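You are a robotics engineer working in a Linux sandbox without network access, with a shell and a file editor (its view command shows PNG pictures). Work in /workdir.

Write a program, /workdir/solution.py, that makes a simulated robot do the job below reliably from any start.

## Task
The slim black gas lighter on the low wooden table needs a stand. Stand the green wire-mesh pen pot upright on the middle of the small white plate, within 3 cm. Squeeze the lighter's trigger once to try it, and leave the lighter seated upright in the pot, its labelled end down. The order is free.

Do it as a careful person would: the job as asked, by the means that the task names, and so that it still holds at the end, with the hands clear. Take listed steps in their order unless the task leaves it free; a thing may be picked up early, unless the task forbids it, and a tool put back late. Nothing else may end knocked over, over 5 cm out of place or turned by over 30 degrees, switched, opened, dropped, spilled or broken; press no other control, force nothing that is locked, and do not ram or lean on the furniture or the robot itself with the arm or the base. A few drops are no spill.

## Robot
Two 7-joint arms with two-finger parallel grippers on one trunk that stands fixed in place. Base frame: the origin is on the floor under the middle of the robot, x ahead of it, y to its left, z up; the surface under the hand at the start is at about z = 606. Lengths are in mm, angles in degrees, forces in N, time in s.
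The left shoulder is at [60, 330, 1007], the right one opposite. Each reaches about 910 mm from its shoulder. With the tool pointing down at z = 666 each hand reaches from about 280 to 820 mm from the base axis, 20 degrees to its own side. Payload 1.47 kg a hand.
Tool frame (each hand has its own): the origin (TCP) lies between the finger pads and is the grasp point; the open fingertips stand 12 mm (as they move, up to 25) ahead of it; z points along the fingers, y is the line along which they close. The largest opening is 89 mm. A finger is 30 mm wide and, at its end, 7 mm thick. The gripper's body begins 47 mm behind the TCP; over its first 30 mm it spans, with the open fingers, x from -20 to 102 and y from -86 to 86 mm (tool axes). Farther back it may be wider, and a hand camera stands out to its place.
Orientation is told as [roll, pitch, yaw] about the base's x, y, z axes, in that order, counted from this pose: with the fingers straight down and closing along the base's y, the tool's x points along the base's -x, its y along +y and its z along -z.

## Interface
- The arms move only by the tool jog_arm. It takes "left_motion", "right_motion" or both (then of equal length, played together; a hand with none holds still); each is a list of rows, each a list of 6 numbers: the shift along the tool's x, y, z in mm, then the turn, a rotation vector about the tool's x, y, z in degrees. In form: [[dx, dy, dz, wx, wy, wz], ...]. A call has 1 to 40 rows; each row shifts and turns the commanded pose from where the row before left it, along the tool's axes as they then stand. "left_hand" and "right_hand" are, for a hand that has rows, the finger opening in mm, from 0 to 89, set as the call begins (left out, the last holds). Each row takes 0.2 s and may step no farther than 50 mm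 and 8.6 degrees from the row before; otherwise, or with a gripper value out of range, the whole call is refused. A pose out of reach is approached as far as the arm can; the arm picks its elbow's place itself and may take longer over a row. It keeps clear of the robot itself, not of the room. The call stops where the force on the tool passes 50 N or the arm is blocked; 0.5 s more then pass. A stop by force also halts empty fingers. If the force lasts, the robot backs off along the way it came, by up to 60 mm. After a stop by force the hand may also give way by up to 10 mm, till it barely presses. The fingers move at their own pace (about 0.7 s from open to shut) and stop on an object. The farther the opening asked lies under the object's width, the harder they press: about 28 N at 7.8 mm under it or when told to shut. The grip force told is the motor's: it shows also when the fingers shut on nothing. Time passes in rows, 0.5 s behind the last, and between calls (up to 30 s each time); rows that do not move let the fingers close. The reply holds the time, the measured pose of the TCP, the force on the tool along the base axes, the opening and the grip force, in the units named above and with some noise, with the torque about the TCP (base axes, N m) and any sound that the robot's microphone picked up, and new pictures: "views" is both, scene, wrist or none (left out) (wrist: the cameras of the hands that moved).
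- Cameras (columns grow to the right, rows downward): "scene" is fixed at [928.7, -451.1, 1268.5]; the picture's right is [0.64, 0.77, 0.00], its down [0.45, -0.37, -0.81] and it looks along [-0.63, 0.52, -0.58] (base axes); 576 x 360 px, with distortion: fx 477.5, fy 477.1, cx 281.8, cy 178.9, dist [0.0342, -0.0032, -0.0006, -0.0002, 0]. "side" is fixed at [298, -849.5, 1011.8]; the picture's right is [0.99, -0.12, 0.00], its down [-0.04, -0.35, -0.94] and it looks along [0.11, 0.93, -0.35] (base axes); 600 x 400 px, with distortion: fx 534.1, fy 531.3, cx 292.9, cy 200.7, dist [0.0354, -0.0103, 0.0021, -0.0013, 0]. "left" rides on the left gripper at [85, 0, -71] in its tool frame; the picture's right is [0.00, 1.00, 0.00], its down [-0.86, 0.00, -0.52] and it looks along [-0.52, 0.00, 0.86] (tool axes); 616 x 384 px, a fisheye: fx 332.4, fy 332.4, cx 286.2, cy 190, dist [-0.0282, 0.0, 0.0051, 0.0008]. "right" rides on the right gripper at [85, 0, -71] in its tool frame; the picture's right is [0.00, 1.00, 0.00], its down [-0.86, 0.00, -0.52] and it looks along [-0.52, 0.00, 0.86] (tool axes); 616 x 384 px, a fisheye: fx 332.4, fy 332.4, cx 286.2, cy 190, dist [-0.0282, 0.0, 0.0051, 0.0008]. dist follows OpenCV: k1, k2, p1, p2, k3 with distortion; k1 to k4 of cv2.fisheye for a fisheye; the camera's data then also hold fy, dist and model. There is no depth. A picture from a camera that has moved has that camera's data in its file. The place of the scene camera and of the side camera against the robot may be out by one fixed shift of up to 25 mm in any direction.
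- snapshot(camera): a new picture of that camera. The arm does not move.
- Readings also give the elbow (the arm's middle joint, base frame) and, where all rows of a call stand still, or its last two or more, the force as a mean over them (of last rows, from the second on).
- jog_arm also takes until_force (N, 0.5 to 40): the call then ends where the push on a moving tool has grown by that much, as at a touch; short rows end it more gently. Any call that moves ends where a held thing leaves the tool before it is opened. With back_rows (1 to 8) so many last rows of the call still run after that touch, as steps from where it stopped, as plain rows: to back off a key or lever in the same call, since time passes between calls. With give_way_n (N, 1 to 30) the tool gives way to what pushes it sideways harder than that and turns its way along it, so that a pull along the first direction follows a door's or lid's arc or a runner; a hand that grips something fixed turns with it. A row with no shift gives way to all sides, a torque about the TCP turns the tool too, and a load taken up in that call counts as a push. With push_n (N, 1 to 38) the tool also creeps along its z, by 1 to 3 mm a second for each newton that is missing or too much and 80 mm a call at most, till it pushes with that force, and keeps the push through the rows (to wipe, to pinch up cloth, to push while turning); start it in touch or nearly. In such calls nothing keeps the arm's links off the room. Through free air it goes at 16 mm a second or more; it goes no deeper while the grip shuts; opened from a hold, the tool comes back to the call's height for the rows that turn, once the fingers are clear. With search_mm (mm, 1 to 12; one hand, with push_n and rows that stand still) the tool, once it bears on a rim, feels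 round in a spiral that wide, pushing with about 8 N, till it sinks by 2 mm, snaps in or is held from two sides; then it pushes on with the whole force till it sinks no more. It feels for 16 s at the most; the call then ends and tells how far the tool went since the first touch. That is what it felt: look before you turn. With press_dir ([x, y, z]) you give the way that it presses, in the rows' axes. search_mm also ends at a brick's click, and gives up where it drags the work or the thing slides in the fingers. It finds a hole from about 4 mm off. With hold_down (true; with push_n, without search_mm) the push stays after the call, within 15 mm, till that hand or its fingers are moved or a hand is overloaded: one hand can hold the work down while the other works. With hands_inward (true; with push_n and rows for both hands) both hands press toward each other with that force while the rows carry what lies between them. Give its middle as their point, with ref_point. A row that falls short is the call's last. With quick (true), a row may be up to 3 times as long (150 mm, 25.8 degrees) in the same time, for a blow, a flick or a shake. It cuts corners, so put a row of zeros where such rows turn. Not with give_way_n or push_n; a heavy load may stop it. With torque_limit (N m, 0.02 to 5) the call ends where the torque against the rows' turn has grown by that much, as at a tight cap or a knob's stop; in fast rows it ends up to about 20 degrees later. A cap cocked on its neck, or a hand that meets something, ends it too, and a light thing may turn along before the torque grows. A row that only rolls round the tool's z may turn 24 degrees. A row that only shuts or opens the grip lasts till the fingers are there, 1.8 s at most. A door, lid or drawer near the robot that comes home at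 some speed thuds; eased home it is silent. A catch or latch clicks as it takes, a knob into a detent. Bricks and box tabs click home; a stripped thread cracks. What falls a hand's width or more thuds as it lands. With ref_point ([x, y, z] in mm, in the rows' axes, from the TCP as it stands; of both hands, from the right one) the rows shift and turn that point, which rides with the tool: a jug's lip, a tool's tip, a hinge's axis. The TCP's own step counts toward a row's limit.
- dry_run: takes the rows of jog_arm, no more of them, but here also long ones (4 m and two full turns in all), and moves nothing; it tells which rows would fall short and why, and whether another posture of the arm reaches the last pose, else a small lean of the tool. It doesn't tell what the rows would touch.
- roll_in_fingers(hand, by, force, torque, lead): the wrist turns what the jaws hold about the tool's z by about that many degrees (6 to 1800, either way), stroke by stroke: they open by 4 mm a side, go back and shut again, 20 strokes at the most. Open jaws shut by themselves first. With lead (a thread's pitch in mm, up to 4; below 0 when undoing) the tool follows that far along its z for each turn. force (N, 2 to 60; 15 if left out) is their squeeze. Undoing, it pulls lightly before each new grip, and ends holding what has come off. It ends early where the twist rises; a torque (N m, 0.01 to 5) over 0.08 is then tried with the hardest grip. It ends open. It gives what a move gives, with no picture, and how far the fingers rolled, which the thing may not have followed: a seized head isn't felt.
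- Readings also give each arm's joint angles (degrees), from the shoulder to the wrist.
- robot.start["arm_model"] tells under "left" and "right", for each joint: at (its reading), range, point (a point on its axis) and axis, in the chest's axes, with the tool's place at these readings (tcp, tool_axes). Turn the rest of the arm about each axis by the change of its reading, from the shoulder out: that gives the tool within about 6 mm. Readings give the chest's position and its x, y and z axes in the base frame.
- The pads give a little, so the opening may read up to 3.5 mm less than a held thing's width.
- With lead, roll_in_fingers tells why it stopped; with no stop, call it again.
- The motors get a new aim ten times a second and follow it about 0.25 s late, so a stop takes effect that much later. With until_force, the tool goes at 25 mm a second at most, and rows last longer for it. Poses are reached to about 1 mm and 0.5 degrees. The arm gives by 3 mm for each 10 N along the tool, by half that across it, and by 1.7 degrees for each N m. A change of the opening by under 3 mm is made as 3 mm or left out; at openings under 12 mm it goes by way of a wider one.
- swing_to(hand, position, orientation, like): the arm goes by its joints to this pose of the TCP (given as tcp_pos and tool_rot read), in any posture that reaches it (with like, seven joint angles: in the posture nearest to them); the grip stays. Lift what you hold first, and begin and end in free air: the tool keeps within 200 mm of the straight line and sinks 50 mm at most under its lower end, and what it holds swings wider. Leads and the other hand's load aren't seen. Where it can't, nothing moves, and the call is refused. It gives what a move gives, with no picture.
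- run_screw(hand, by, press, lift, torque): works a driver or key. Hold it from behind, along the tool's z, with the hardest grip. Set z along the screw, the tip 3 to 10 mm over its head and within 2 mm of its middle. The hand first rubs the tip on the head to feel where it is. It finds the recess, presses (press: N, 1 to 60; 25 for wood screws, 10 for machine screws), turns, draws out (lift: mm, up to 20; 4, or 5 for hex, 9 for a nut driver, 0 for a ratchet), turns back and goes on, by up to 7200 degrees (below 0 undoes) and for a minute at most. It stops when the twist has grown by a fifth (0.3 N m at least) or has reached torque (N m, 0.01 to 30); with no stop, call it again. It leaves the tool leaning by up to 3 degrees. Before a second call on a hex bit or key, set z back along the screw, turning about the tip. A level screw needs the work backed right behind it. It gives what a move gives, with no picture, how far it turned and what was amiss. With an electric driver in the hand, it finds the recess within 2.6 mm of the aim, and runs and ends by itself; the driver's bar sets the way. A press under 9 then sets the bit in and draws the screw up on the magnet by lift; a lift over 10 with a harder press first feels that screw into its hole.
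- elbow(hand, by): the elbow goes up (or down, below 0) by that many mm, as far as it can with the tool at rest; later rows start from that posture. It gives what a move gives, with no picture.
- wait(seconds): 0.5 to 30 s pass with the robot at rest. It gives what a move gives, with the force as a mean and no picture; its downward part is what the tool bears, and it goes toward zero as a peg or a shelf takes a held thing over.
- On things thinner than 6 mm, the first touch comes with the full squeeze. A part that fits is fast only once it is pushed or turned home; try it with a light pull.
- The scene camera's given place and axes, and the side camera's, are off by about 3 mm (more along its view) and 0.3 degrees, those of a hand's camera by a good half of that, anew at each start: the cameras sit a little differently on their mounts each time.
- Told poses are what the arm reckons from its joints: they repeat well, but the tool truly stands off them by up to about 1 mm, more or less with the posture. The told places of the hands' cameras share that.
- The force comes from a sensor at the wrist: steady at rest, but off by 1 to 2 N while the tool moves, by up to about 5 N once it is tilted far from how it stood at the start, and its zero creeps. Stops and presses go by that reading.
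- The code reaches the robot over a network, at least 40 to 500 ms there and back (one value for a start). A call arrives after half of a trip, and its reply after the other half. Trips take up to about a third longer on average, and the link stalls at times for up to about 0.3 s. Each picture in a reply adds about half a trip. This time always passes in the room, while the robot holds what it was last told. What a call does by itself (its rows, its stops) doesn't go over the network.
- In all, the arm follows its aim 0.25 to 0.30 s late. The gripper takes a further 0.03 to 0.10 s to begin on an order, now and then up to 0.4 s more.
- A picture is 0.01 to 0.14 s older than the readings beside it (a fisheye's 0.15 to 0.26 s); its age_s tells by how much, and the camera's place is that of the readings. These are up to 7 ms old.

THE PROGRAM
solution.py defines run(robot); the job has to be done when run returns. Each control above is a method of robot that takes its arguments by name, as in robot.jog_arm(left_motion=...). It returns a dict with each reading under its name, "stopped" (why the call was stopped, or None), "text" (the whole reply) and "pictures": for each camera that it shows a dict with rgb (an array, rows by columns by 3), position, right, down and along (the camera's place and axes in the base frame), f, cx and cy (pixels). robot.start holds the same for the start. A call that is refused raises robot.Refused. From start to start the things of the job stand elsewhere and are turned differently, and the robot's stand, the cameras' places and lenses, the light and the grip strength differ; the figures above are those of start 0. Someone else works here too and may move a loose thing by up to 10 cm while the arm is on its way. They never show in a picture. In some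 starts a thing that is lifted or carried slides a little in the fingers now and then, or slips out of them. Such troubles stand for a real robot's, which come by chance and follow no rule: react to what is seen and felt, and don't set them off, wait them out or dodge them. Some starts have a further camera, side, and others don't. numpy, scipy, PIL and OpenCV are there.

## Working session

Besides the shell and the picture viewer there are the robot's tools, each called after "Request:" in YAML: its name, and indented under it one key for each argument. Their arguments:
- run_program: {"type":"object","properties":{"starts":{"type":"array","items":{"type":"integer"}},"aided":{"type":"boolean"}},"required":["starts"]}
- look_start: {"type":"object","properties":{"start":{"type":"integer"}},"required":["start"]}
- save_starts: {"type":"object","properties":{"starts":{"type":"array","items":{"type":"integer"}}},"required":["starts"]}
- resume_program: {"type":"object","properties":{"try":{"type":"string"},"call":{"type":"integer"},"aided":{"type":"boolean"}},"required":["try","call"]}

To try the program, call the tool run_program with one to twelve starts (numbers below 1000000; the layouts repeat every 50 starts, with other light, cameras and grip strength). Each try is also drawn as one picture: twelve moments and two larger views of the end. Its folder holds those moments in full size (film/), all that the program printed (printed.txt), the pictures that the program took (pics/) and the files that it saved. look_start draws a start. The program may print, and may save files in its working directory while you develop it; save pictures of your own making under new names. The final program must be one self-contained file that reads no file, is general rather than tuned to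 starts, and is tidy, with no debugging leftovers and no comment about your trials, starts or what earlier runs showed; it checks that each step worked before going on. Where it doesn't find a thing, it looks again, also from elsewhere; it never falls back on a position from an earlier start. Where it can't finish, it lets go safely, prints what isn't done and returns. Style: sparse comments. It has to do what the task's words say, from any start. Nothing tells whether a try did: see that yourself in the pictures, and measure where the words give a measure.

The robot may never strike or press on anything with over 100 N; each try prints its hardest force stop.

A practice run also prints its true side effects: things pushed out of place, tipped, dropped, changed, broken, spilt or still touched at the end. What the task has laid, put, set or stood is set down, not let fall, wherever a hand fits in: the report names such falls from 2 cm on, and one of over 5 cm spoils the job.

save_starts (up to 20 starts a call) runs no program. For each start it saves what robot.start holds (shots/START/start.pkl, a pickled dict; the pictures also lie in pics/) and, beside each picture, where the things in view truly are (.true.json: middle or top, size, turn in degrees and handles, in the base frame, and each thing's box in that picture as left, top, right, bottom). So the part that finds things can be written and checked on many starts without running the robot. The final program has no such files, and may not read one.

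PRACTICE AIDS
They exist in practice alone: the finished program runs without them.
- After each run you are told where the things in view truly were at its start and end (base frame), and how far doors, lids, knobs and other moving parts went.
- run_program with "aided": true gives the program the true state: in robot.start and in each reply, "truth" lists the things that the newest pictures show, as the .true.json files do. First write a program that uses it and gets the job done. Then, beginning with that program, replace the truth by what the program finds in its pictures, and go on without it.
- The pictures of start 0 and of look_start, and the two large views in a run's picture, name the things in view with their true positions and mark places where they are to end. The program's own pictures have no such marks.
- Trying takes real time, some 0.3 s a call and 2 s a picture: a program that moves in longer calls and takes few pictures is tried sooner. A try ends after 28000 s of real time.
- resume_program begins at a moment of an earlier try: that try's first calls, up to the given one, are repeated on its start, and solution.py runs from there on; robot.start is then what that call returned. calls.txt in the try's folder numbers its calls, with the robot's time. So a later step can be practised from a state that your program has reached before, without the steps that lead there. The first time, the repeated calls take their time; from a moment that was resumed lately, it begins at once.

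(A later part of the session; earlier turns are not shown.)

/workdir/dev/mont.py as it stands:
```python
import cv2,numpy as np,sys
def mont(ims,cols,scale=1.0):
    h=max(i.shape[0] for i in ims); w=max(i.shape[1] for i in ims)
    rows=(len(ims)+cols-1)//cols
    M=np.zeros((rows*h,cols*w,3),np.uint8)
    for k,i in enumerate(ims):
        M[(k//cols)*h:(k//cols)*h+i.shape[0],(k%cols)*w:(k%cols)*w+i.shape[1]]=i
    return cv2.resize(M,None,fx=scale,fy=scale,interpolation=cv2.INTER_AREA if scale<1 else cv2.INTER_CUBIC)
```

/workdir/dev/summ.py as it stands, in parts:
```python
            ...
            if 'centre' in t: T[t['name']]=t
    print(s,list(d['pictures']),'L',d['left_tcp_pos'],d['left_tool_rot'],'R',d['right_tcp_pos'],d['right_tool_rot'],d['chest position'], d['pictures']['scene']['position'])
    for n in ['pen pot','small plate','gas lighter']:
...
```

View /workdir/v/m0.png

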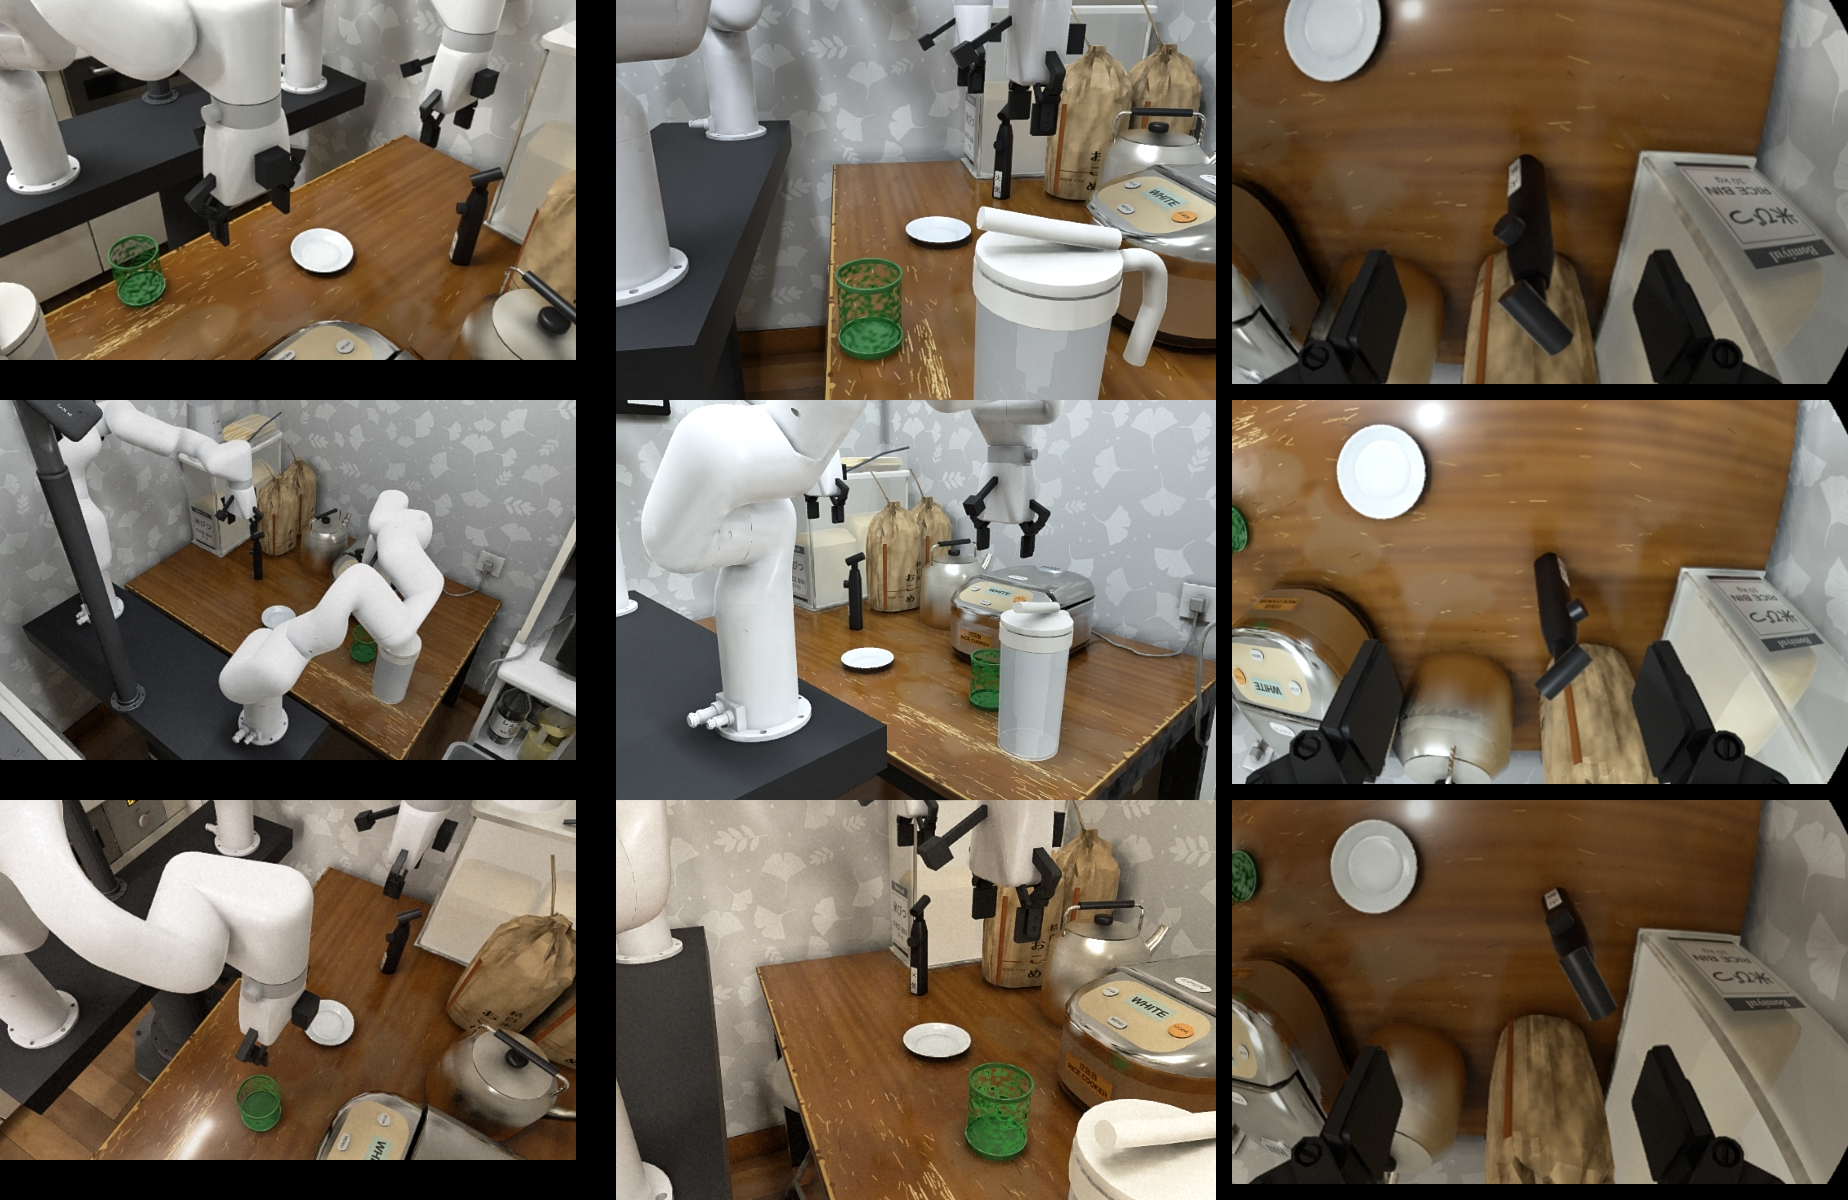

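View /workdir/v/m1.png

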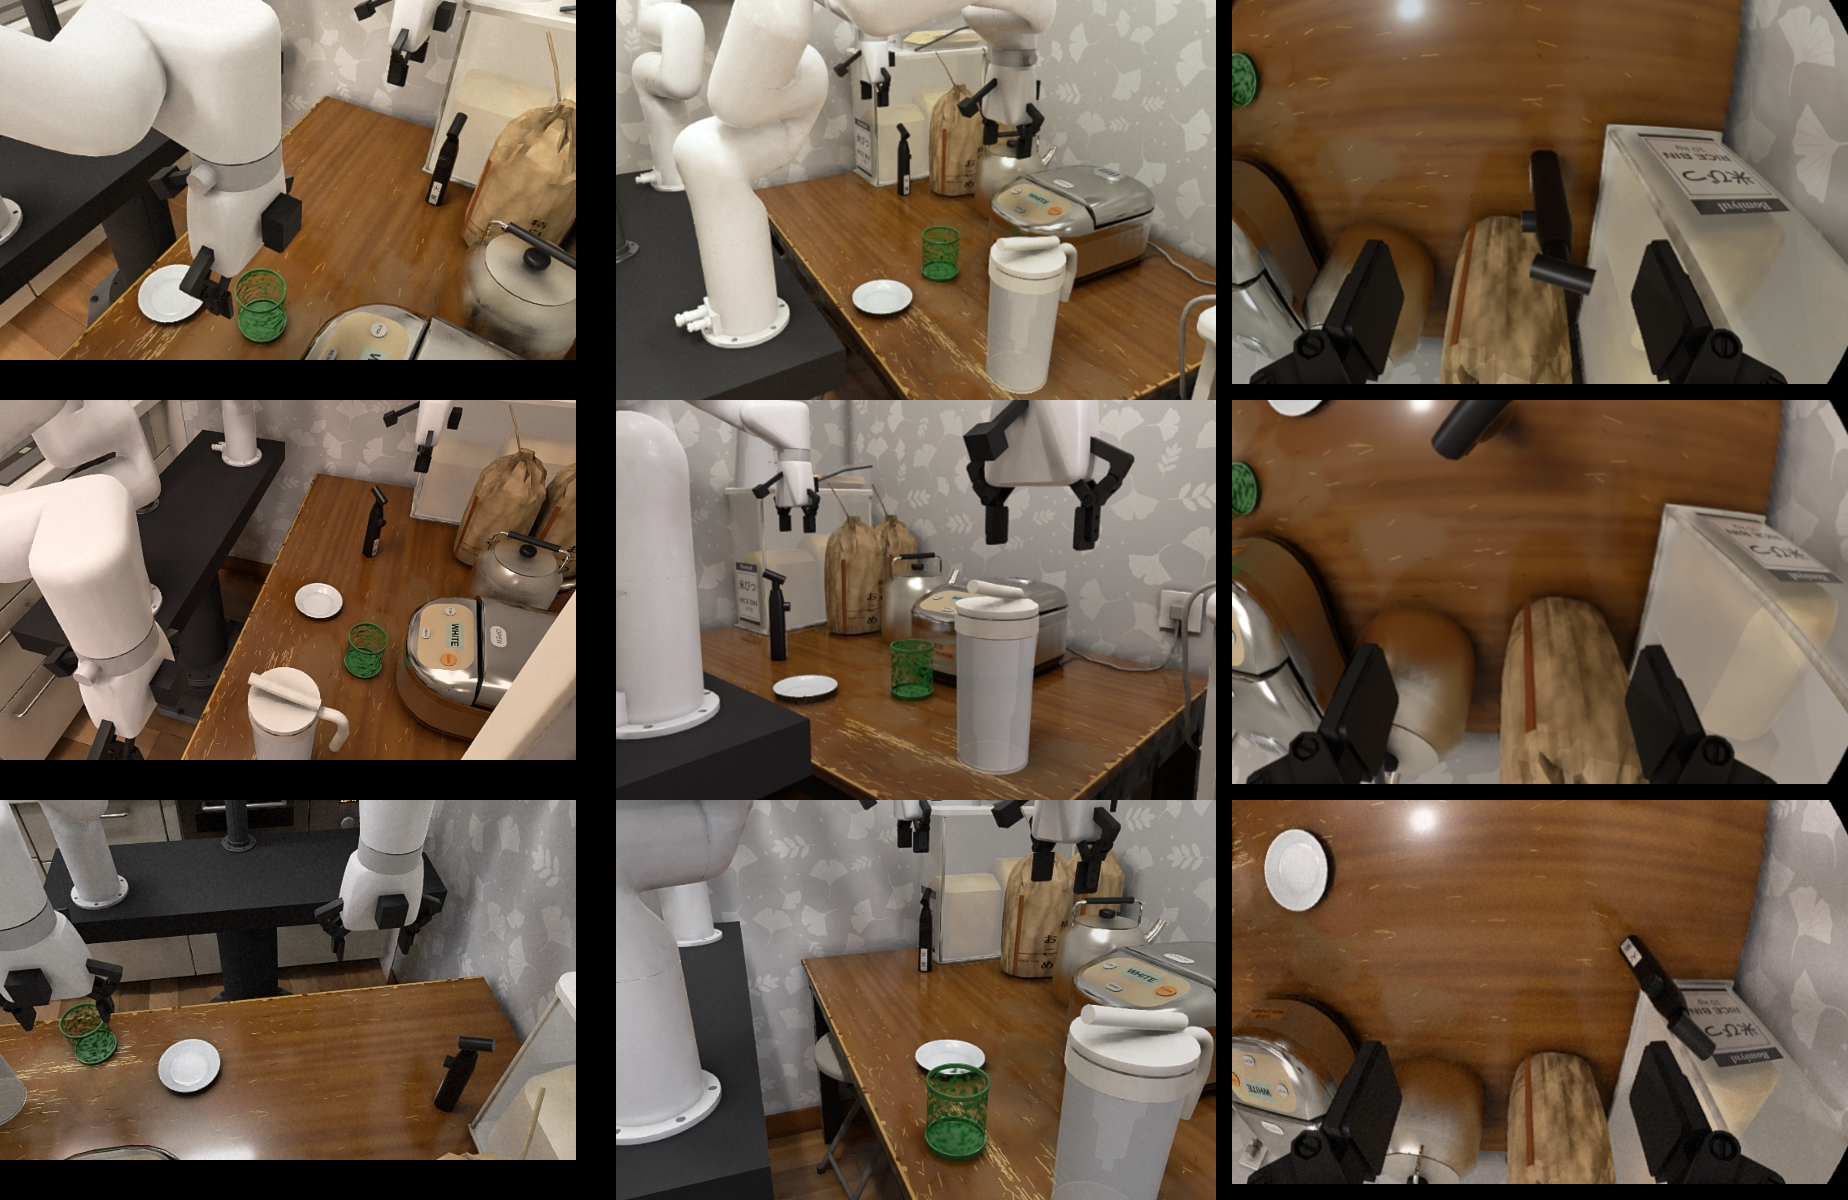

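View /workdir/v/m2.png

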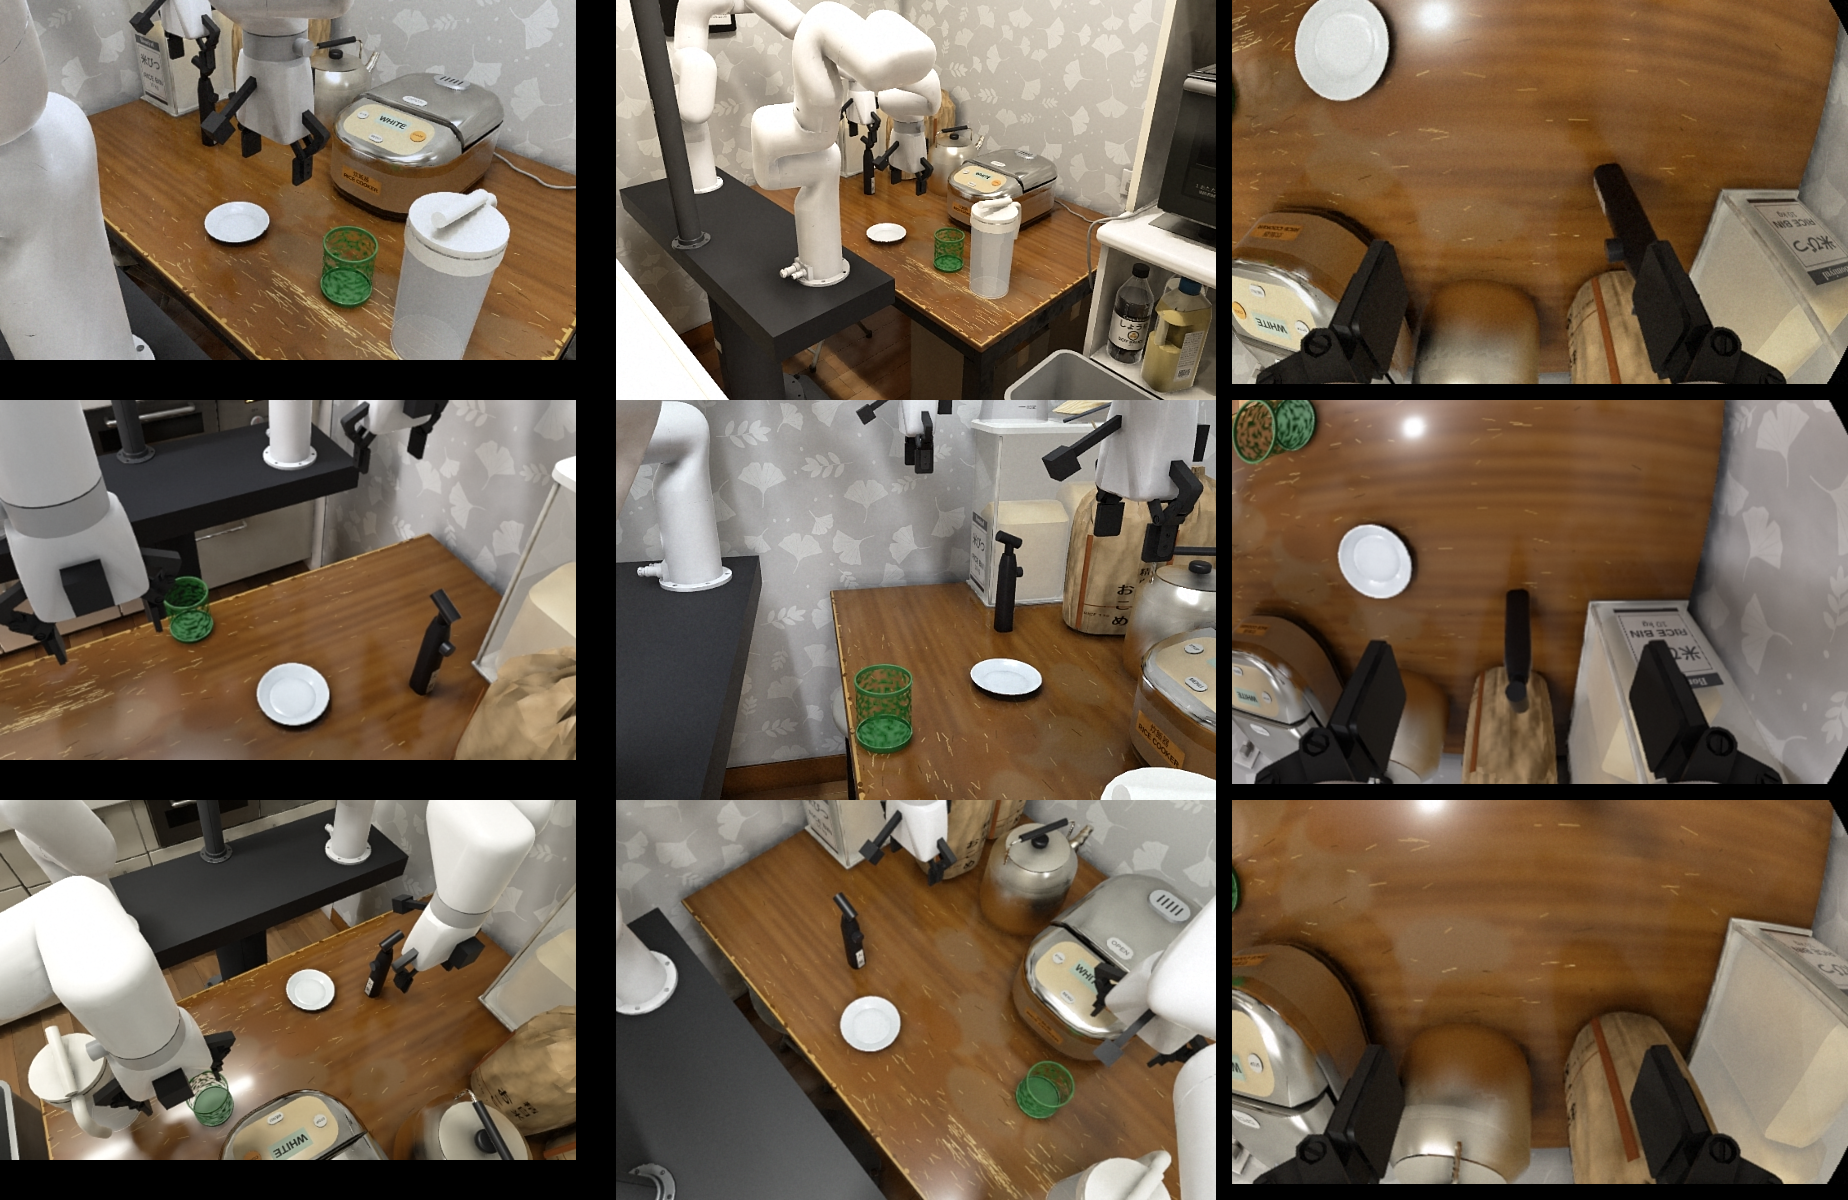

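```bash
cd /workdir; cat > dev/base.py <<'E'
import numpy as np, cv2, pickle
from scipy.spatial.transform import Rotation as Rot
R0 = np.diag([-1., 1., -1.])
def rot_of(rpy): return Rot.from_euler('xyz', rpy, degrees=True).as_matrix() @ R0
def frame(heading, tilt): return rot_of([0, -tilt, heading])
def rows_between(p0, r0, p1, r1, step=40., turn=7.):
    w = Rot.from_matrix(r0.T @ r1).as_rotvec()
    n = int(max(1, np.ceil(np.linalg.norm(p1-p0)/step), np.ceil(np.degrees(np.linalg.norm(w))/turn)))
    out = []
    for i in range(n):
        r = r0 @ Rot.from_rotvec(w*i/n).as_matrix()
        out.append([*map(float, r.T @ (p1-p0)/n), *map(float, np.degrees(w)/n)])
    return out
class Bot:
    def __init__(s, robot):
        s.r = robot; s.last = robot.start
    def pose(s, h): return np.array(s.last[h+'_tcp_pos']), rot_of(s.last[h+'_tool_rot'])
    def move(s, h, p, R, width=None, step=40., views=None, **kw):
        rows = rows_between(*s.pose(h), np.array(p, float), R, step)
        while rows:
            a = {h+'_motion': rows[:40]}; rows = rows[40:]
            if width is not None: a[h+'_hand'] = width
            if views and not rows: a['views'] = views
            s.last = s.r.jog_arm(**a, **kw)
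        q, Q = s.pose(h)
        print(h, 'to', np.round(p), 'err', np.round(q-p, 1), round(np.degrees(Rot.from_matrix(Q.T@R).magnitude()), 1), s.last['stopped'], 'J', s.last[h+'_joint angles'], 'E', s.last[h+'_elbow'], 'F', s.last[h+'_ft_force'], 'w', s.last[h+'_width'], s.last[h+'_gripper_force'])
        return s.last
    def grip(s, h, w, n=3, **kw):
        s.last = s.r.jog_arm(**{h+'_motion': [[0]*6]*n, h+'_hand': w}, **kw)
        print('grip', w, s.last[h+'_width'], s.last[h+'_gripper_force'], s.last[h+'_ft_force'], s.last['stopped'], [l for l in s.last['text'].split('\n') if not l.startswith(('left', 'right', 'chest', 'time'))])
        return s.last
def thing(rep, name):
    for t in rep['truth']:
        if t['name'] == name and 'centre' in t: return t
E
cat > dev/e1.py <<'E'
def run(robot):
    b = Bot(robot)
    print(type(robot.start['truth']), [m for m in dir(robot) if not m.startswith('_')])
    L = np.array(thing(robot.start, 'gas lighter')['centre'])
    p, R = b.pose('left')
    b.move('left', [p[0], p[1], 950], R)
    b.move('left', [L[0]-120, L[1], 950], frame(0, 45))
    for hd in [0, -30, -60, -90, -45, 15, 45]:
        d = np.array([np.cos(np.radians(hd)), np.sin(np.radians(hd)), 0])
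        b.move('left', [*(L-d*75)[:2], 770], frame(hd, 45))
        r = robot.snapshot(camera='left')
        if hd == 0:
            print(r['text']); robot.snapshot(camera='scene'); robot.snapshot(camera='side')
    print(robot.dry_run(left_motion=[[0, 0, 900, 0, 0, 0]]))
E
cat dev/base.py dev/e1.py > solution.py
```

```text
(no output)
```

Request:
run_program:
  starts: [4,29]
  aided: true

```text
start 4: the program ran to its end; ended at 20 s after 19 calls; force stops 0; side effects: none; picture: runs/003_start4/film.png
truly, at the start (base frame, mm): pen pot middle [557.0, -241.0, 655.0], turned -66.0 degrees; small plate middle [419.0, -92.0, 616.0], turned 86.0 degrees; gas lighter middle [511.0, 146.0, 714.0], turned 48.0 degrees; gas lighter trigger middle [530.0, 128.0, 731.0], slid to -0.0 (shut 0.0, open 2.0); pen pot top [557.0, -241.0, 610.0], turned -66.0 degrees; water pitcher lid middle [450.0, -500.0, 832.0], turned to -0.0 degrees (shut 0.0, open 100.0); paper rice sack middle [818.0, 225.0, 815.0], turned -12.0 degrees; water pitcher middle [477.0, -500.0, 719.0], turned 0.0 degrees; kettle lid middle [850.0, 15.0, 797.0], turned 0.0 degrees; microwave cord middle [591.0, -750.0, 782.0]; large measuring beaker middle [672.0, 440.0, 1108.0], turned 0.0 degrees; brown rice bag middle [715.0, 438.0, 719.0], turned 0.0 degrees; rice bin lid middle [808.0, 438.0, 999.0], turned 0.0 degrees; rice storage bin middle [808.0, 438.0, 798.0], turned 0.0 degrees; steel kettle middle [869.0, 10.0, 723.0], turned 165.0 degrees; rice cooker stop key middle [704.0, -179.0, 768.0], slid to -0.0 (shut 0.0, open 2.0)
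truly, at the end (base frame, mm): pen pot middle [557.0, -241.0, 655.0], turned -66.0 degrees; small plate middle [419.0, -92.0, 616.0], turned 86.0 degrees; gas lighter middle [511.0, 146.0, 714.0], turned 48.0 degrees; gas lighter trigger middle [530.0, 128.0, 731.0], slid to -0.0 (shut 0.0, open 2.0); pen pot top [557.0, -241.0, 610.0], turned -66.0 degrees; water pitcher lid middle [450.0, -500.0, 832.0], turned to -0.0 degrees (shut 0.0, open 100.0); water pitcher middle [477.0, -500.0, 719.0], turned 0.0 degrees; microwave cord middle [591.0, -750.0, 782.0]; rice cooker stop key middle [704.0, -179.0, 768.0], slid to -0.0 (shut 0.0, open 2.0); paper rice sack middle [818.0, 225.0, 815.0], turned -12.0 degrees; rice cooker menu key middle [663.0, -240.0, 756.0], slid to -0.0 (shut 0.0, open 2.0); kettle lid middle [850.0, 15.0, 797.0], turned 0.0 degrees; steel kettle middle [869.0, 10.0, 723.0], turned 165.0 degrees; round stool middle [395.0, 260.0, 226.0], turned 8.0 degrees; brown rice bag middle [715.0, 438.0, 719.0], turned 0.0 degrees; microwave plug middle [710.0, -737.0, 740.0], turned -180.0 degrees
truly, parts that move: gas lighter trigger slides from 0 (shut) to 2 (open) mm: -0 at the start, -0 to -0 on the way, -0 at the end; water pitcher lid turns from 0 (shut) to 100 (open) degrees: -0 at the start, -0 to -0 on the way, -0 at the end; rice cooker stop key slides from 0 (shut) to 2 (open) mm: -0 at the start, -0 to -0 on the way, -0 at the end; rice cooker menu key slides from 0 (shut) to 2 (open) mm: -0 at the start, -0 to -0 on the way, -0 at the end
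, 'yaw': -66.0, 'tilt': 0, 'foot_top_z': [606.0, 704.0]}, {'name': 'small plate', 'centre': [419.0, -92.0, 616.0], 'size': [120.0, 114.0, 20.0], 'yaw': 86.0, 'tilt': 0, 'foot_top_z': [606.0, 626.0]}, {'name': 'gas lighter', 'centre': [511.0, 146.0, 714.0], 'size': [36.0, 54.0, 215.0], 'yaw': 48.0, 'tilt': 0, 'foot_top_z': [606.0, 821.0]}, {'name': 'gas lighter trigger', 'centre': [530.0, 128.0, 731.0], 'handles': [[535.0, 124.0, 731.0]], 'moves': 'slides', 'axis': [-0.74, 0.67, 0.0], 'now': -0.0, 'shut_open': [0.0, 2.0]}, {'name': 'pen pot', 'top': [557.0, -241.0, 610.0], 'size': [55.0, 55.0], 'yaw': -66.0}, {'name': 'water pitcher lid', 'centre': [450.0, -500.0, 832.0], 'handles': [[410.0, -500.0, 858.0]], 'moves': 'turns', 'axis': [0.0, 1.0, 0.0], 'pivot': [510.0, -500.0, 828.0], 'now': -0.0, 'shut_open': [0.0, 100.0]}, {'name': 'water pitcher', 'centre': [477.0, -500.0, 719.0], 'size': [162.0, 108.0, 226.0], 'yaw': 0.0, 'tilt': 0, 'foot_top_z': [606.0, 832.0], 'handles': [[547.0, -500.0, 776.0]]}, {'name': 'microwave cord', 'centre': [591.0, -750.0, 782.0], 'corners': [[500.0, -723.0, 841.0], [511.0, -750.0, 880.0], [710.0, -836.0, 939.0], [714.0, -726.0, 696.0]], 'top_z': 939.0}, {'name': 'rice cooker stop key', 'centre': [704.0, -179.0, 768.0], 'handles': [[703.0, -179.0, 769.0]], 'moves': 'slides', 'axis': [0.28, 0.0, -0.96], 'now': -0.0, 'shut_open': [0.0, 2.0]}, {'name': 'paper rice sack', 'centre': [818.0, 225.0, 815.0], 'size': [156.0, 135.0, 419.0], 'yaw': -12.0, 'tilt': 0, 'foot_top_z': [606.0, 1025.0]}, {'name': 'rice cooker menu key', 'centre': [663.0, -240.0, 756.0], 'handles': [[662.0, -240.0, 757.0]], 'moves': 'slides', 'axis': [0.28, 0.0, -0.96], 'now': -0.0, 'shut_open': [0.0, 2.0]}, {'name': 'kettle lid', 'centre': [850.0, 15.0, 797.0], 'size': [126.0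, 126.0, 34.0], 'yaw': 0.0, 'tilt': 0, 'foot_top_z': [780.0, 814.0]}, {'name': 'steel kettle', 'centre': [869.0, 10.0, 723.0], 'size': [228.0, 188.0, 234.0], 'yaw': 165.0, 'tilt': 0, 'foot_top_z': [606.0, 840.0], 'handles': [[850.0, 15.0, 833.0]]}, {'name': 'round stool', 'centre': [395.0, 260.0, 226.0], 'size': [304.0, 304.0, 458.0], 'yaw': 8.0, 'tilt': 0, 'foot_top_z': [-3.0, 455.0]}, {'name': 'brown rice bag', 'centre': [715.0, 438.0, 719.0], 'size': [180.0, 150.0, 220.0], 'yaw': 0.0, 'tilt': 0, 'foot_top_z': [609.0, 829.0]}, {'name': 'microwave plug', 'centre': [710.0, -737.0, 740.0], 'size': [30.0, 34.0, 43.0], 'yaw': -180.0, 'tilt': 90, 'foot_top_z': [723.0, 757.0]}], 'pictures': {}}

start 29: the program ran to its end; ended at 18 s after 19 calls; force stops 0; side effects: none; picture: runs/003_start29/film.png
truly, at the start (base frame, mm): pen pot middle [362.0, -323.0, 655.0], turned 117.0 degrees; small plate middle [347.0, 197.0, 616.0], turned 65.0 degrees; gas lighter middle [531.0, 100.0, 714.0], turned 73.0 degrees; gas lighter trigger middle [555.0, 92.0, 731.0], slid to -0.0 (shut 0.0, open 2.0); pen pot top [362.0, -323.0, 610.0], turned 117.0 degrees; paper rice sack middle [818.0, 225.0, 815.0], turned -12.0 degrees; kettle lid middle [850.0, 15.0, 797.0], turned 0.0 degrees; water pitcher lid middle [450.0, -500.0, 832.0], turned to -0.0 degrees (shut 0.0, open 100.0); rice cooker stop key middle [704.0, -179.0, 768.0], slid to -0.0 (shut 0.0, open 2.0); steel kettle middle [869.0, 10.0, 723.0], turned 165.0 degrees; rice cooker menu key middle [663.0, -240.0, 756.0], slid to -0.0 (shut 0.0, open 2.0); brown rice bag middle [715.0, 438.0, 719.0], turned 0.0 degrees; water pitcher middle [477.0, -500.0, 719.0], turned 0.0 degrees; rice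 storage bin middle [808.0, 438.0, 798.0], turned 0.0 degrees; large measuring beaker middle [672.0, 440.0, 1108.0], turned 0.0 degrees; rice cooker cook key middle [704.0, -301.0, 768.0], slid to -0.0 (shut 0.0, open 2.0)
truly, at the end (base frame, mm): pen pot middle [362.0, -323.0, 655.0], turned 117.0 degrees; small plate middle [347.0, 197.0, 616.0], turned 65.0 degrees; gas lighter middle [531.0, 100.0, 714.0], turned 73.0 degrees; gas lighter trigger middle [555.0, 92.0, 731.0], slid to -0.0 (shut 0.0, open 2.0); pen pot top [362.0, -323.0, 610.0], turned 117.0 degrees; rice cooker stop key middle [704.0, -179.0, 768.0], slid to -0.0 (shut 0.0, open 2.0); water pitcher lid middle [450.0, -500.0, 832.0], turned to -0.0 degrees (shut 0.0, open 100.0); rice cooker menu key middle [663.0, -240.0, 756.0], slid to -0.0 (shut 0.0, open 2.0); kettle lid middle [850.0, 15.0, 797.0], turned 0.0 degrees; paper rice sack middle [818.0, 225.0, 815.0], turned -12.0 degrees; steel kettle middle [869.0, 10.0, 723.0], turned 165.0 degrees; water pitcher middle [477.0, -500.0, 719.0], turned 0.0 degrees; rice cooker cook key middle [704.0, -301.0, 768.0], slid to -0.0 (shut 0.0, open 2.0); rice cooker lid release button middle [784.0, -240.0, 790.0], slid to -0.0 (shut 0.0, open 2.0); rice cooker middle [815.0, -240.0, 693.0], turned -90.0 degrees
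truly, parts that move: gas lighter trigger slides from 0 (shut) to 2 (open) mm: -0 at the start, -0 to -0 on the way, -0 at the end; water pitcher lid turns from 0 (shut) to 100 (open) degrees: -0 at the start, -0 to -0 on the way, -0 at the end; rice cooker stop key slides from 0 (shut) to 2 (open) mm: -0 at the start, -0 to -0 on the way, -0 at the end; rice cooker menu key slides from 0 (shut) to 2 (open) mm: -0 at the start, -0 to -0 on the way, -0 at the end; rice cooker cook key slides from 0 (shut) to 2 (open) mm: -0 at the start, -0 to -0 on the way, -0 at the end; rice cooker lid release button slides from 0 (shut) to 2 (open) mm: -0 at the start, -0 to -0 on the way, -0 at the end
ruth': [{'name': 'pen pot', 'centre': [362.0, -323.0, 655.0], 'size': [80.0, 80.0, 98.0], 'yaw': 117.0, 'tilt': 0, 'foot_top_z': [606.0, 704.0]}, {'name': 'small plate', 'centre': [347.0, 197.0, 616.0], 'size': [120.0, 114.0, 20.0], 'yaw': 65.0, 'tilt': 0, 'foot_top_z': [606.0, 626.0]}, {'name': 'gas lighter', 'centre': [531.0, 100.0, 714.0], 'size': [36.0, 54.0, 215.0], 'yaw': 73.0, 'tilt': 0, 'foot_top_z': [606.0, 821.0]}, {'name': 'gas lighter trigger', 'centre': [555.0, 92.0, 731.0], 'handles': [[562.0, 90.0, 731.0]], 'moves': 'slides', 'axis': [-0.96, 0.3, 0.0], 'now': -0.0, 'shut_open': [0.0, 2.0]}, {'name': 'pen pot', 'top': [362.0, -323.0, 610.0], 'size': [55.0, 55.0], 'yaw': 117.0}, {'name': 'rice cooker stop key', 'centre': [704.0, -179.0, 768.0], 'handles': [[703.0, -179.0, 769.0]], 'moves': 'slides', 'axis': [0.28, 0.0, -0.96], 'now': -0.0, 'shut_open': [0.0, 2.0]}, {'name': 'water pitcher lid', 'centre': [450.0, -500.0, 832.0], 'handles': [[410.0, -500.0, 858.0]], 'moves': 'turns', 'axis': [0.0, 1.0, 0.0], 'pivot': [510.0, -500.0, 828.0], 'now': -0.0, 'shut_open': [0.0,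 100.0]}, {'name': 'rice cooker menu key', 'centre': [663.0, -240.0, 756.0], 'handles': [[662.0, -240.0, 757.0]], 'moves': 'slides', 'axis': [0.28, 0.0, -0.96], 'now': -0.0, 'shut_open': [0.0, 2.0]}, {'name': 'kettle lid', 'centre': [850.0, 15.0, 797.0], 'size': [126.0, 126.0, 34.0], 'yaw': 0.0, 'tilt': 0, 'foot_top_z': [780.0, 814.0]}, {'name': 'paper rice sack', 'centre': [818.0, 225.0, 815.0], 'size': [156.0, 135.0, 419.0], 'yaw': -12.0, 'tilt': 0, 'foot_top_z': [606.0, 1025.0]}, {'name': 'steel kettle', 'centre': [869.0, 10.0, 723.0], 'size': [228.0, 188.0, 234.0], 'yaw': 165.0, 'tilt': 0, 'foot_top_z': [606.0, 840.0], 'handles': [[850.0, 15.0, 833.0]]}, {'name': 'water pitcher', 'centre': [477.0, -500.0, 719.0], 'size': [162.0, 108.0, 226.0], 'yaw': 0.0, 'tilt': 0, 'foot_top_z': [606.0, 832.0], 'handles': [[547.0, -500.0, 776.0]]}, {'name': 'rice cooker cook key', 'centre': [704.0, -301.0, 768.0], 'handles': [[703.0, -301.0, 769.0]], 'moves': 'slides', 'axis': [0.28, 0.0, -0.96], 'now': -0.0, 'shut_open': [0.0, 2.0]}, {'name': 'rice cooker lid release button', 'centre': [784.0, -240.0, 790.0], 'handles': [[784.0, -240.0, 792.0]], 'moves': 'slides', 'axis': [-0.02, 0.0, -1.0], 'now': -0.0, 'shut_open': [0.0, 2.0]}, {'name': 'rice cooker', 'centre': [815.0, -240.0, 693.0], 'size': [255.0, 370.0, 174.0], 'yaw': -90.0, 'tilt': 0, 'foot_top_z': [606.0, 780.0]}], 'pictures': {}}
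```

```bash
cd /workdir; ls runs/003_start4 runs/003_start4/pics; cut -c1-260 runs/003_start4/printed.txt | sed -e 's/.truth.*//' ; head -30 runs/003_start4/calls.txt | cut -c1-200; python3 - <<'E'
import sys,glob; sys.path.insert(0,'dev')
from mont import *
fs=sorted(glob.glob('runs/003_start4/pics/*left.png'))[1:]+sorted(glob.glob('runs/003_start29/pics/*left.png'))[1:]
print(fs)
cv2.imwrite('v/a.png',mont([cv2.imread(f)[:,180:400] for f in fs],7,1.3))
E
```

```text
runs/003_start4:
calls.txt
film
film.png
pics
printed.txt
solution.py

runs/003_start4/pics:
000_left.json
000_left.png
000_right.json
000_right.png
000_scene.json
000_scene.png
000_side.json
000_side.png
005_left.json
005_left.png
006_scene.json
006_scene.png
007_side.json
007_side.png
009_left.json
009_left.png
011_left.json
011_left.png
014_left.json
014_left.png
016_left.json
016_left.png
018_left.json
018_left.png
021_left.json
021_left.png
<class 'list'> ['Refused', 'start']
left to [594. 168. 950.] err [0.2 0.4 0.3] 0.1 None J [-27.8, 26.7, 54.2, 96.6, -23.1, 68.6, -147.8] E [221.1, 366.9, 1254.9] F [-0.4, 0.1, -0.2] w 88.9 0.1
left to [391. 146. 950.] err [-0.6  0.5  0.1] 0.1 None J [-2.3, -47.8, 49.8, 169.3, 15.9, 11.7, -147.3] E [-133.1, 282.1, 1229.1] F [-0.1, -0.1, 0.1] w 88.9 0.1
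left to [436. 146. 770.] err [-0.8 -1.  -0.6] 0.2 None J [4.0, 10.8, 27.2, 150.3, -128.8, 32.5, -26.9] E [159.0, 299.1, 1286.1] F [-0.1, -0.2, 0.1] w 88.9 0.0
taken
left to [446. 184. 770.] err [ 0.7 -1.5  2.4] 0.8 None J [-56.9, 26.3, 65.9, 148.9, -174.0, 20.9, -39.0] E [181.0, 429.1, 1260.0] F [0.3, -0.3, -0.1] w 88.9 0.0
left to [474. 211. 770.] err [-27.3 -42.2   3. ] 29.3 stopped in row 2 (left hand): the arm was blocked (forearm on something outside); the commanded pose is now the measured one J [-53.9, 26.1, 65.3, 148.6, -171.7, 21.9, -40.1] E [186.1, 422.0, 1261.1] F [0.1
left to [511. 221. 770.] err [-62.5 -65.4   5.8] 55.9 stopped in row 2 (left hand): the arm was blocked (forearm on something outside); the commanded pose is now the measured one J [-52.1, 27.1, 65.0, 147.0, -171.5, 20.6, -43.1] E [192.1, 422.0, 1258.0] F [0.2
left to [458. 199. 770.] err [ -7.8 -42.7   8.4] 8.7 stopped in row 2 (left hand): the arm was blocked (forearm on something outside); the commanded pose is now the measured one J [-52.0, 26.6, 64.9, 146.0, -175.2, 18.6, -41.7] E [191.0, 420.0, 1258.9] F [0.2,
left to [439. 127. 770.] err [ 0.2 -0.6 -0.3] 0.1 None J [-22.8, 27.3, 63.0, 146.7, -108.0, 57.3, -37.1] E [222.0, 346.9, 1256.1] F [0.4, -0.4, 0.2] w 88.9 0.0
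left to [458.  93. 770.] err [ 0.2  0.6 -0.2] 0.4 None J [-4.0, 41.7, 57.3, 124.9, -84.6, 80.3, -29.7] E [279.1, 301.0, 1207.1] F [0.0, 0.1, 0.0] w 88.9 0.0
{'stopped': None, 'text': 'left hand would fall short: row 1 (row 1: joint 2 at its end (1 is at the shoulder); short by 380.0 mm and 0.0 degrees; no clear posture reaches the last pose from here)', 'left hand would fall short': 'row 1 (row 1: joint 2 at its e
1 0.9 s jog_arm
2 3.0 s jog_arm
3 6.1 s jog_arm
4 6.3 s snapshot
5 6.5 s snapshot
6 6.7 s snapshot
7 8.7 s jog_arm
8 8.8 s snapshot
9 10.6 s jog_arm
10 10.7 s snapshot
11 12.6 s jog_arm
12 12.8 s snapshot
13 14.9 s jog_arm
14 15.1 s snapshot
15 17.4 s jog_arm
16 17.6 s snapshot
17 19.6 s jog_arm
18 19.7 s snapshot
19 20.0 s dry_run
['runs/003_start4/pics/005_left.png', 'runs/003_start4/pics/009_left.png', 'runs/003_start4/pics/011_left.png', 'runs/003_start4/pics/014_left.png', 'runs/003_start4/pics/016_left.png', 'runs/003_start4/pics/018_left.png', 'runs/003_start4/pics/021_left.png', 'runs/003_start29/pics/004_left.png', 'runs/003_start29/pics/009_left.png', 'runs/003_start29/pics/011_left.png', 'runs/003_start29/pics/014_left.png', 'runs/003_start29/pics/016_left.png', 'runs/003_start29/pics/018_left.png', 'runs/003_start29/pics/021_left.png']
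```

View /workdir/v/a.png

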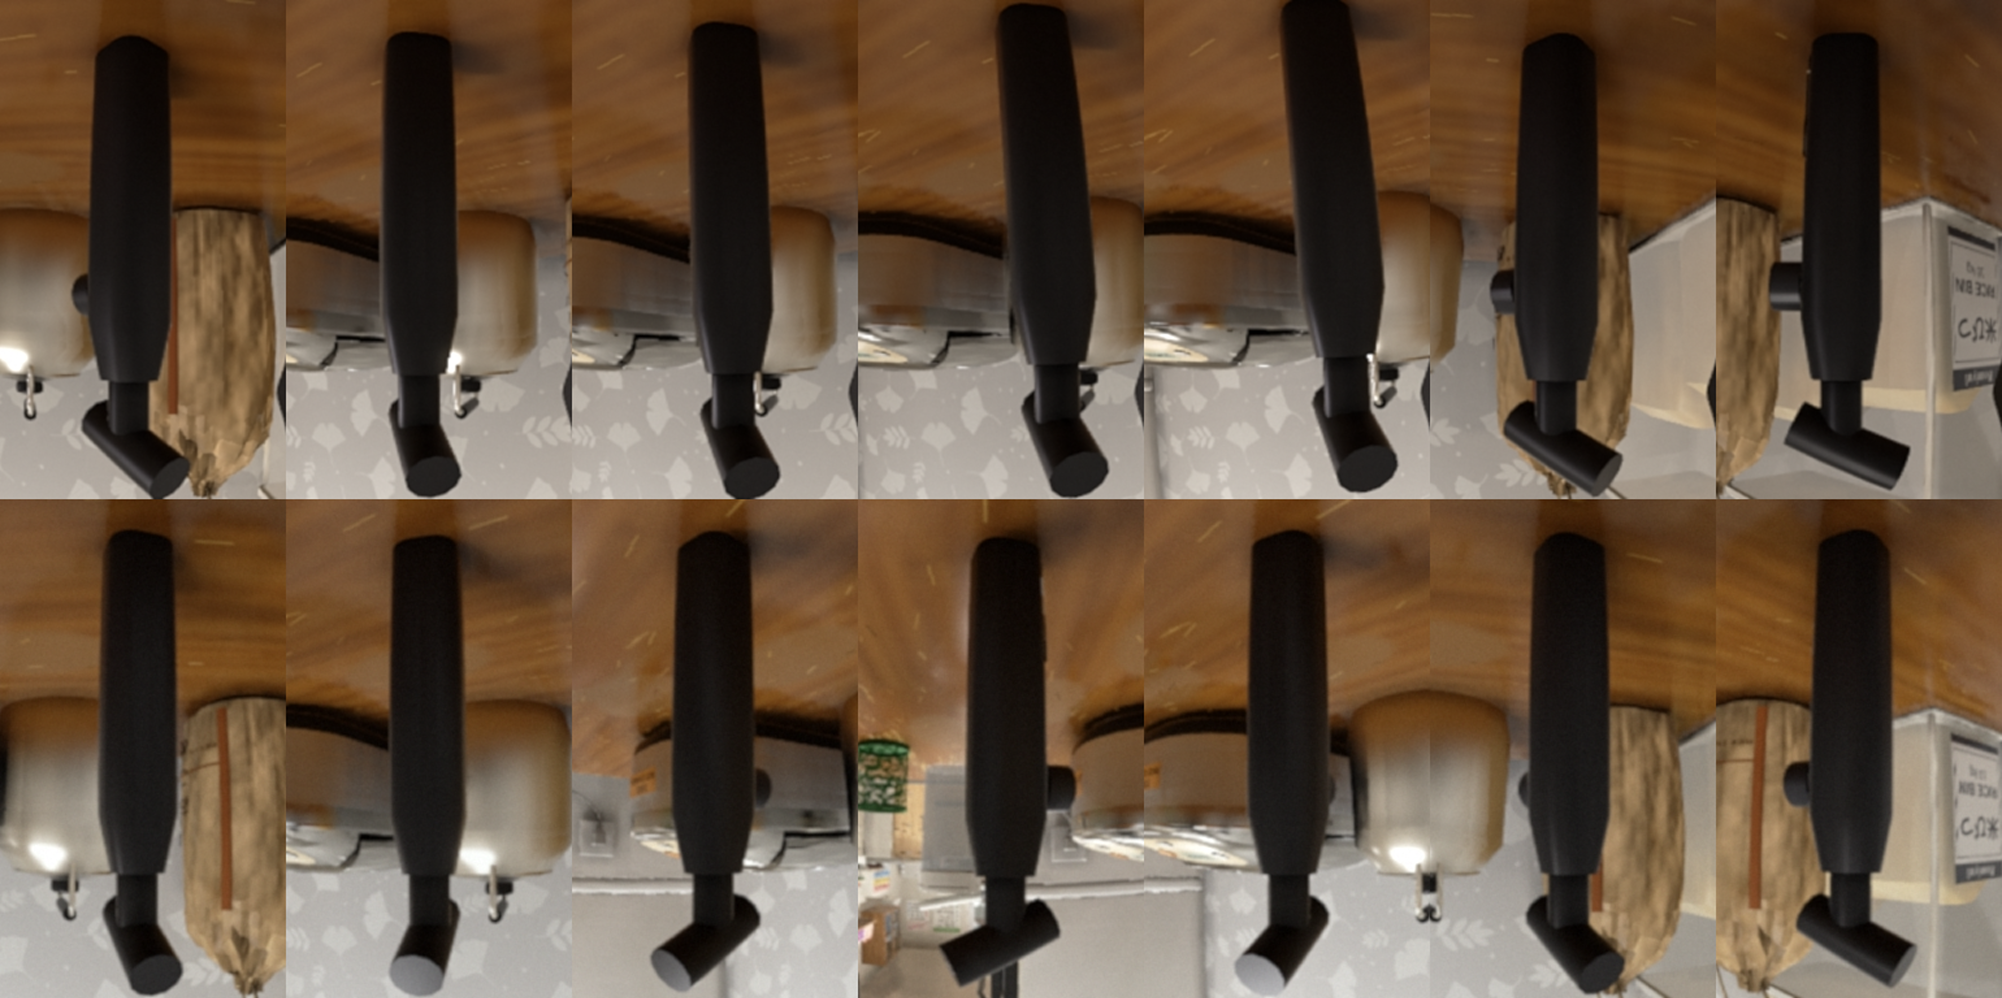

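```bash
cd /workdir; cat > dev/cam.py <<'E'
import numpy as np, cv2, json
def load(path):
    c=json.load(open(path.replace('.png','.json')))
    for k in ('position','right','down','along','dist'): c[k]=np.array(c[k],float)
    c['rgb']=cv2.imread(path)[:,:,::-1].copy()
    return c
def project(c,P):
    d=np.asarray(P,float)-c['position']
    x,y,z=d@c['right'],d@c['down'],d@c['along']
    k=c['dist']
    if c['model']=='fisheye':
        r=np.hypot(x,y)+1e-9; t=np.arctan2(r,z); t2=t*t
        s=t*(1+t2*(k[0]+t2*(k[1]+t2*(k[2]+t2*k[3]))))/r
        u,v=x*s,y*s
    else:
        x,y=x/z,y/z; r2=x*x+y*y; s=1+r2*(k[0]+r2*(k[1]+r2*k[4]))
        u=x*s+2*k[2]*x*y+k[3]*(r2+2*x*x); v=y*s+k[2]*(r2+2*y*y)+2*k[3]*x*y
    return np.stack([c['f']*u+c['cx'],c['fy']*v+c['cy']],-1)
def rectify(c,origin,ex,ey,xs,ys):
    X,Y=np.meshgrid(xs,ys)
    uv=project(c,np.array(origin)+X[...,None]*ex+Y[...,None]*ey).astype(np.float32)
    return cv2.remap(c['rgb'],uv[...,0],uv[...,1],cv2.INTER_CUBIC)
E
grep -a 'would fall' runs/003_start4/printed.txt | sed -e "s/'truth.*//" | cut -c1-900
python3 - <<'E'
import sys,glob; sys.path.insert(0,'dev')
from mont import *; from cam import *
ims=[]
for f,L,yaw in [('runs/003_start4/pics/021_left.png',(511,146),48),('runs/003_start4/pics/009_left.png',(511,146),48),('runs/003_start4/pics/005_left.png',(511,146),48),('runs/003_start29/pics/014_left.png',(531,100),73),('runs/003_start29/pics/009_left.png',(531,100),73)]:
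    c=load(f); o=np.array([*L,606.]); d=o-c['position']; d[2]=0; d/=np.linalg.norm(d)
    ex=np.array([d[1],-d[0],0])
    im=rectify(c,o,ex,np.array([0,0,1.]),np.arange(-45,45,.25),np.arange(225,-15,-.25))[:,:,::-1].copy()
    im=(255*(im/255.)**0.55).astype(np.uint8)
    for z in range(-10,225,10):
        y=int((225-z)*4); cv2.line(im,(0,y),(360,y),(0,255,255) if z%50==0 else (0,140,0),1); cv2.putText(im,str(z),(0,y-2),0,.4,(0,0,255),1)
    for x in range(-40,45,10):
        cv2.line(im,((x+45)*4,0),((x+45)*4,960),(0,255,255) if x==0 else (0,140,0),1)
    cv2.putText(im,'%.0f'%(np.degrees(np.arctan2(d[1],d[0]))-yaw),(280,20),0,.7,(0,0,255),2)
    ims.append(im)
cv2.imwrite('v/a.png',mont(ims,5))
E
```

```text
{'stopped': None, 'text': 'left hand would fall short: row 1 (row 1: joint 2 at its end (1 is at the shoulder); short by 380.0 mm and 0.0 degrees; no clear posture reaches the last pose from here)', 'left hand would fall short': 'row 1 (row 1: joint 2 at its end (1 is at the shoulder); short by 380.0 mm and 0.0 degrees; no clear posture reaches the last pose from here)', 
```

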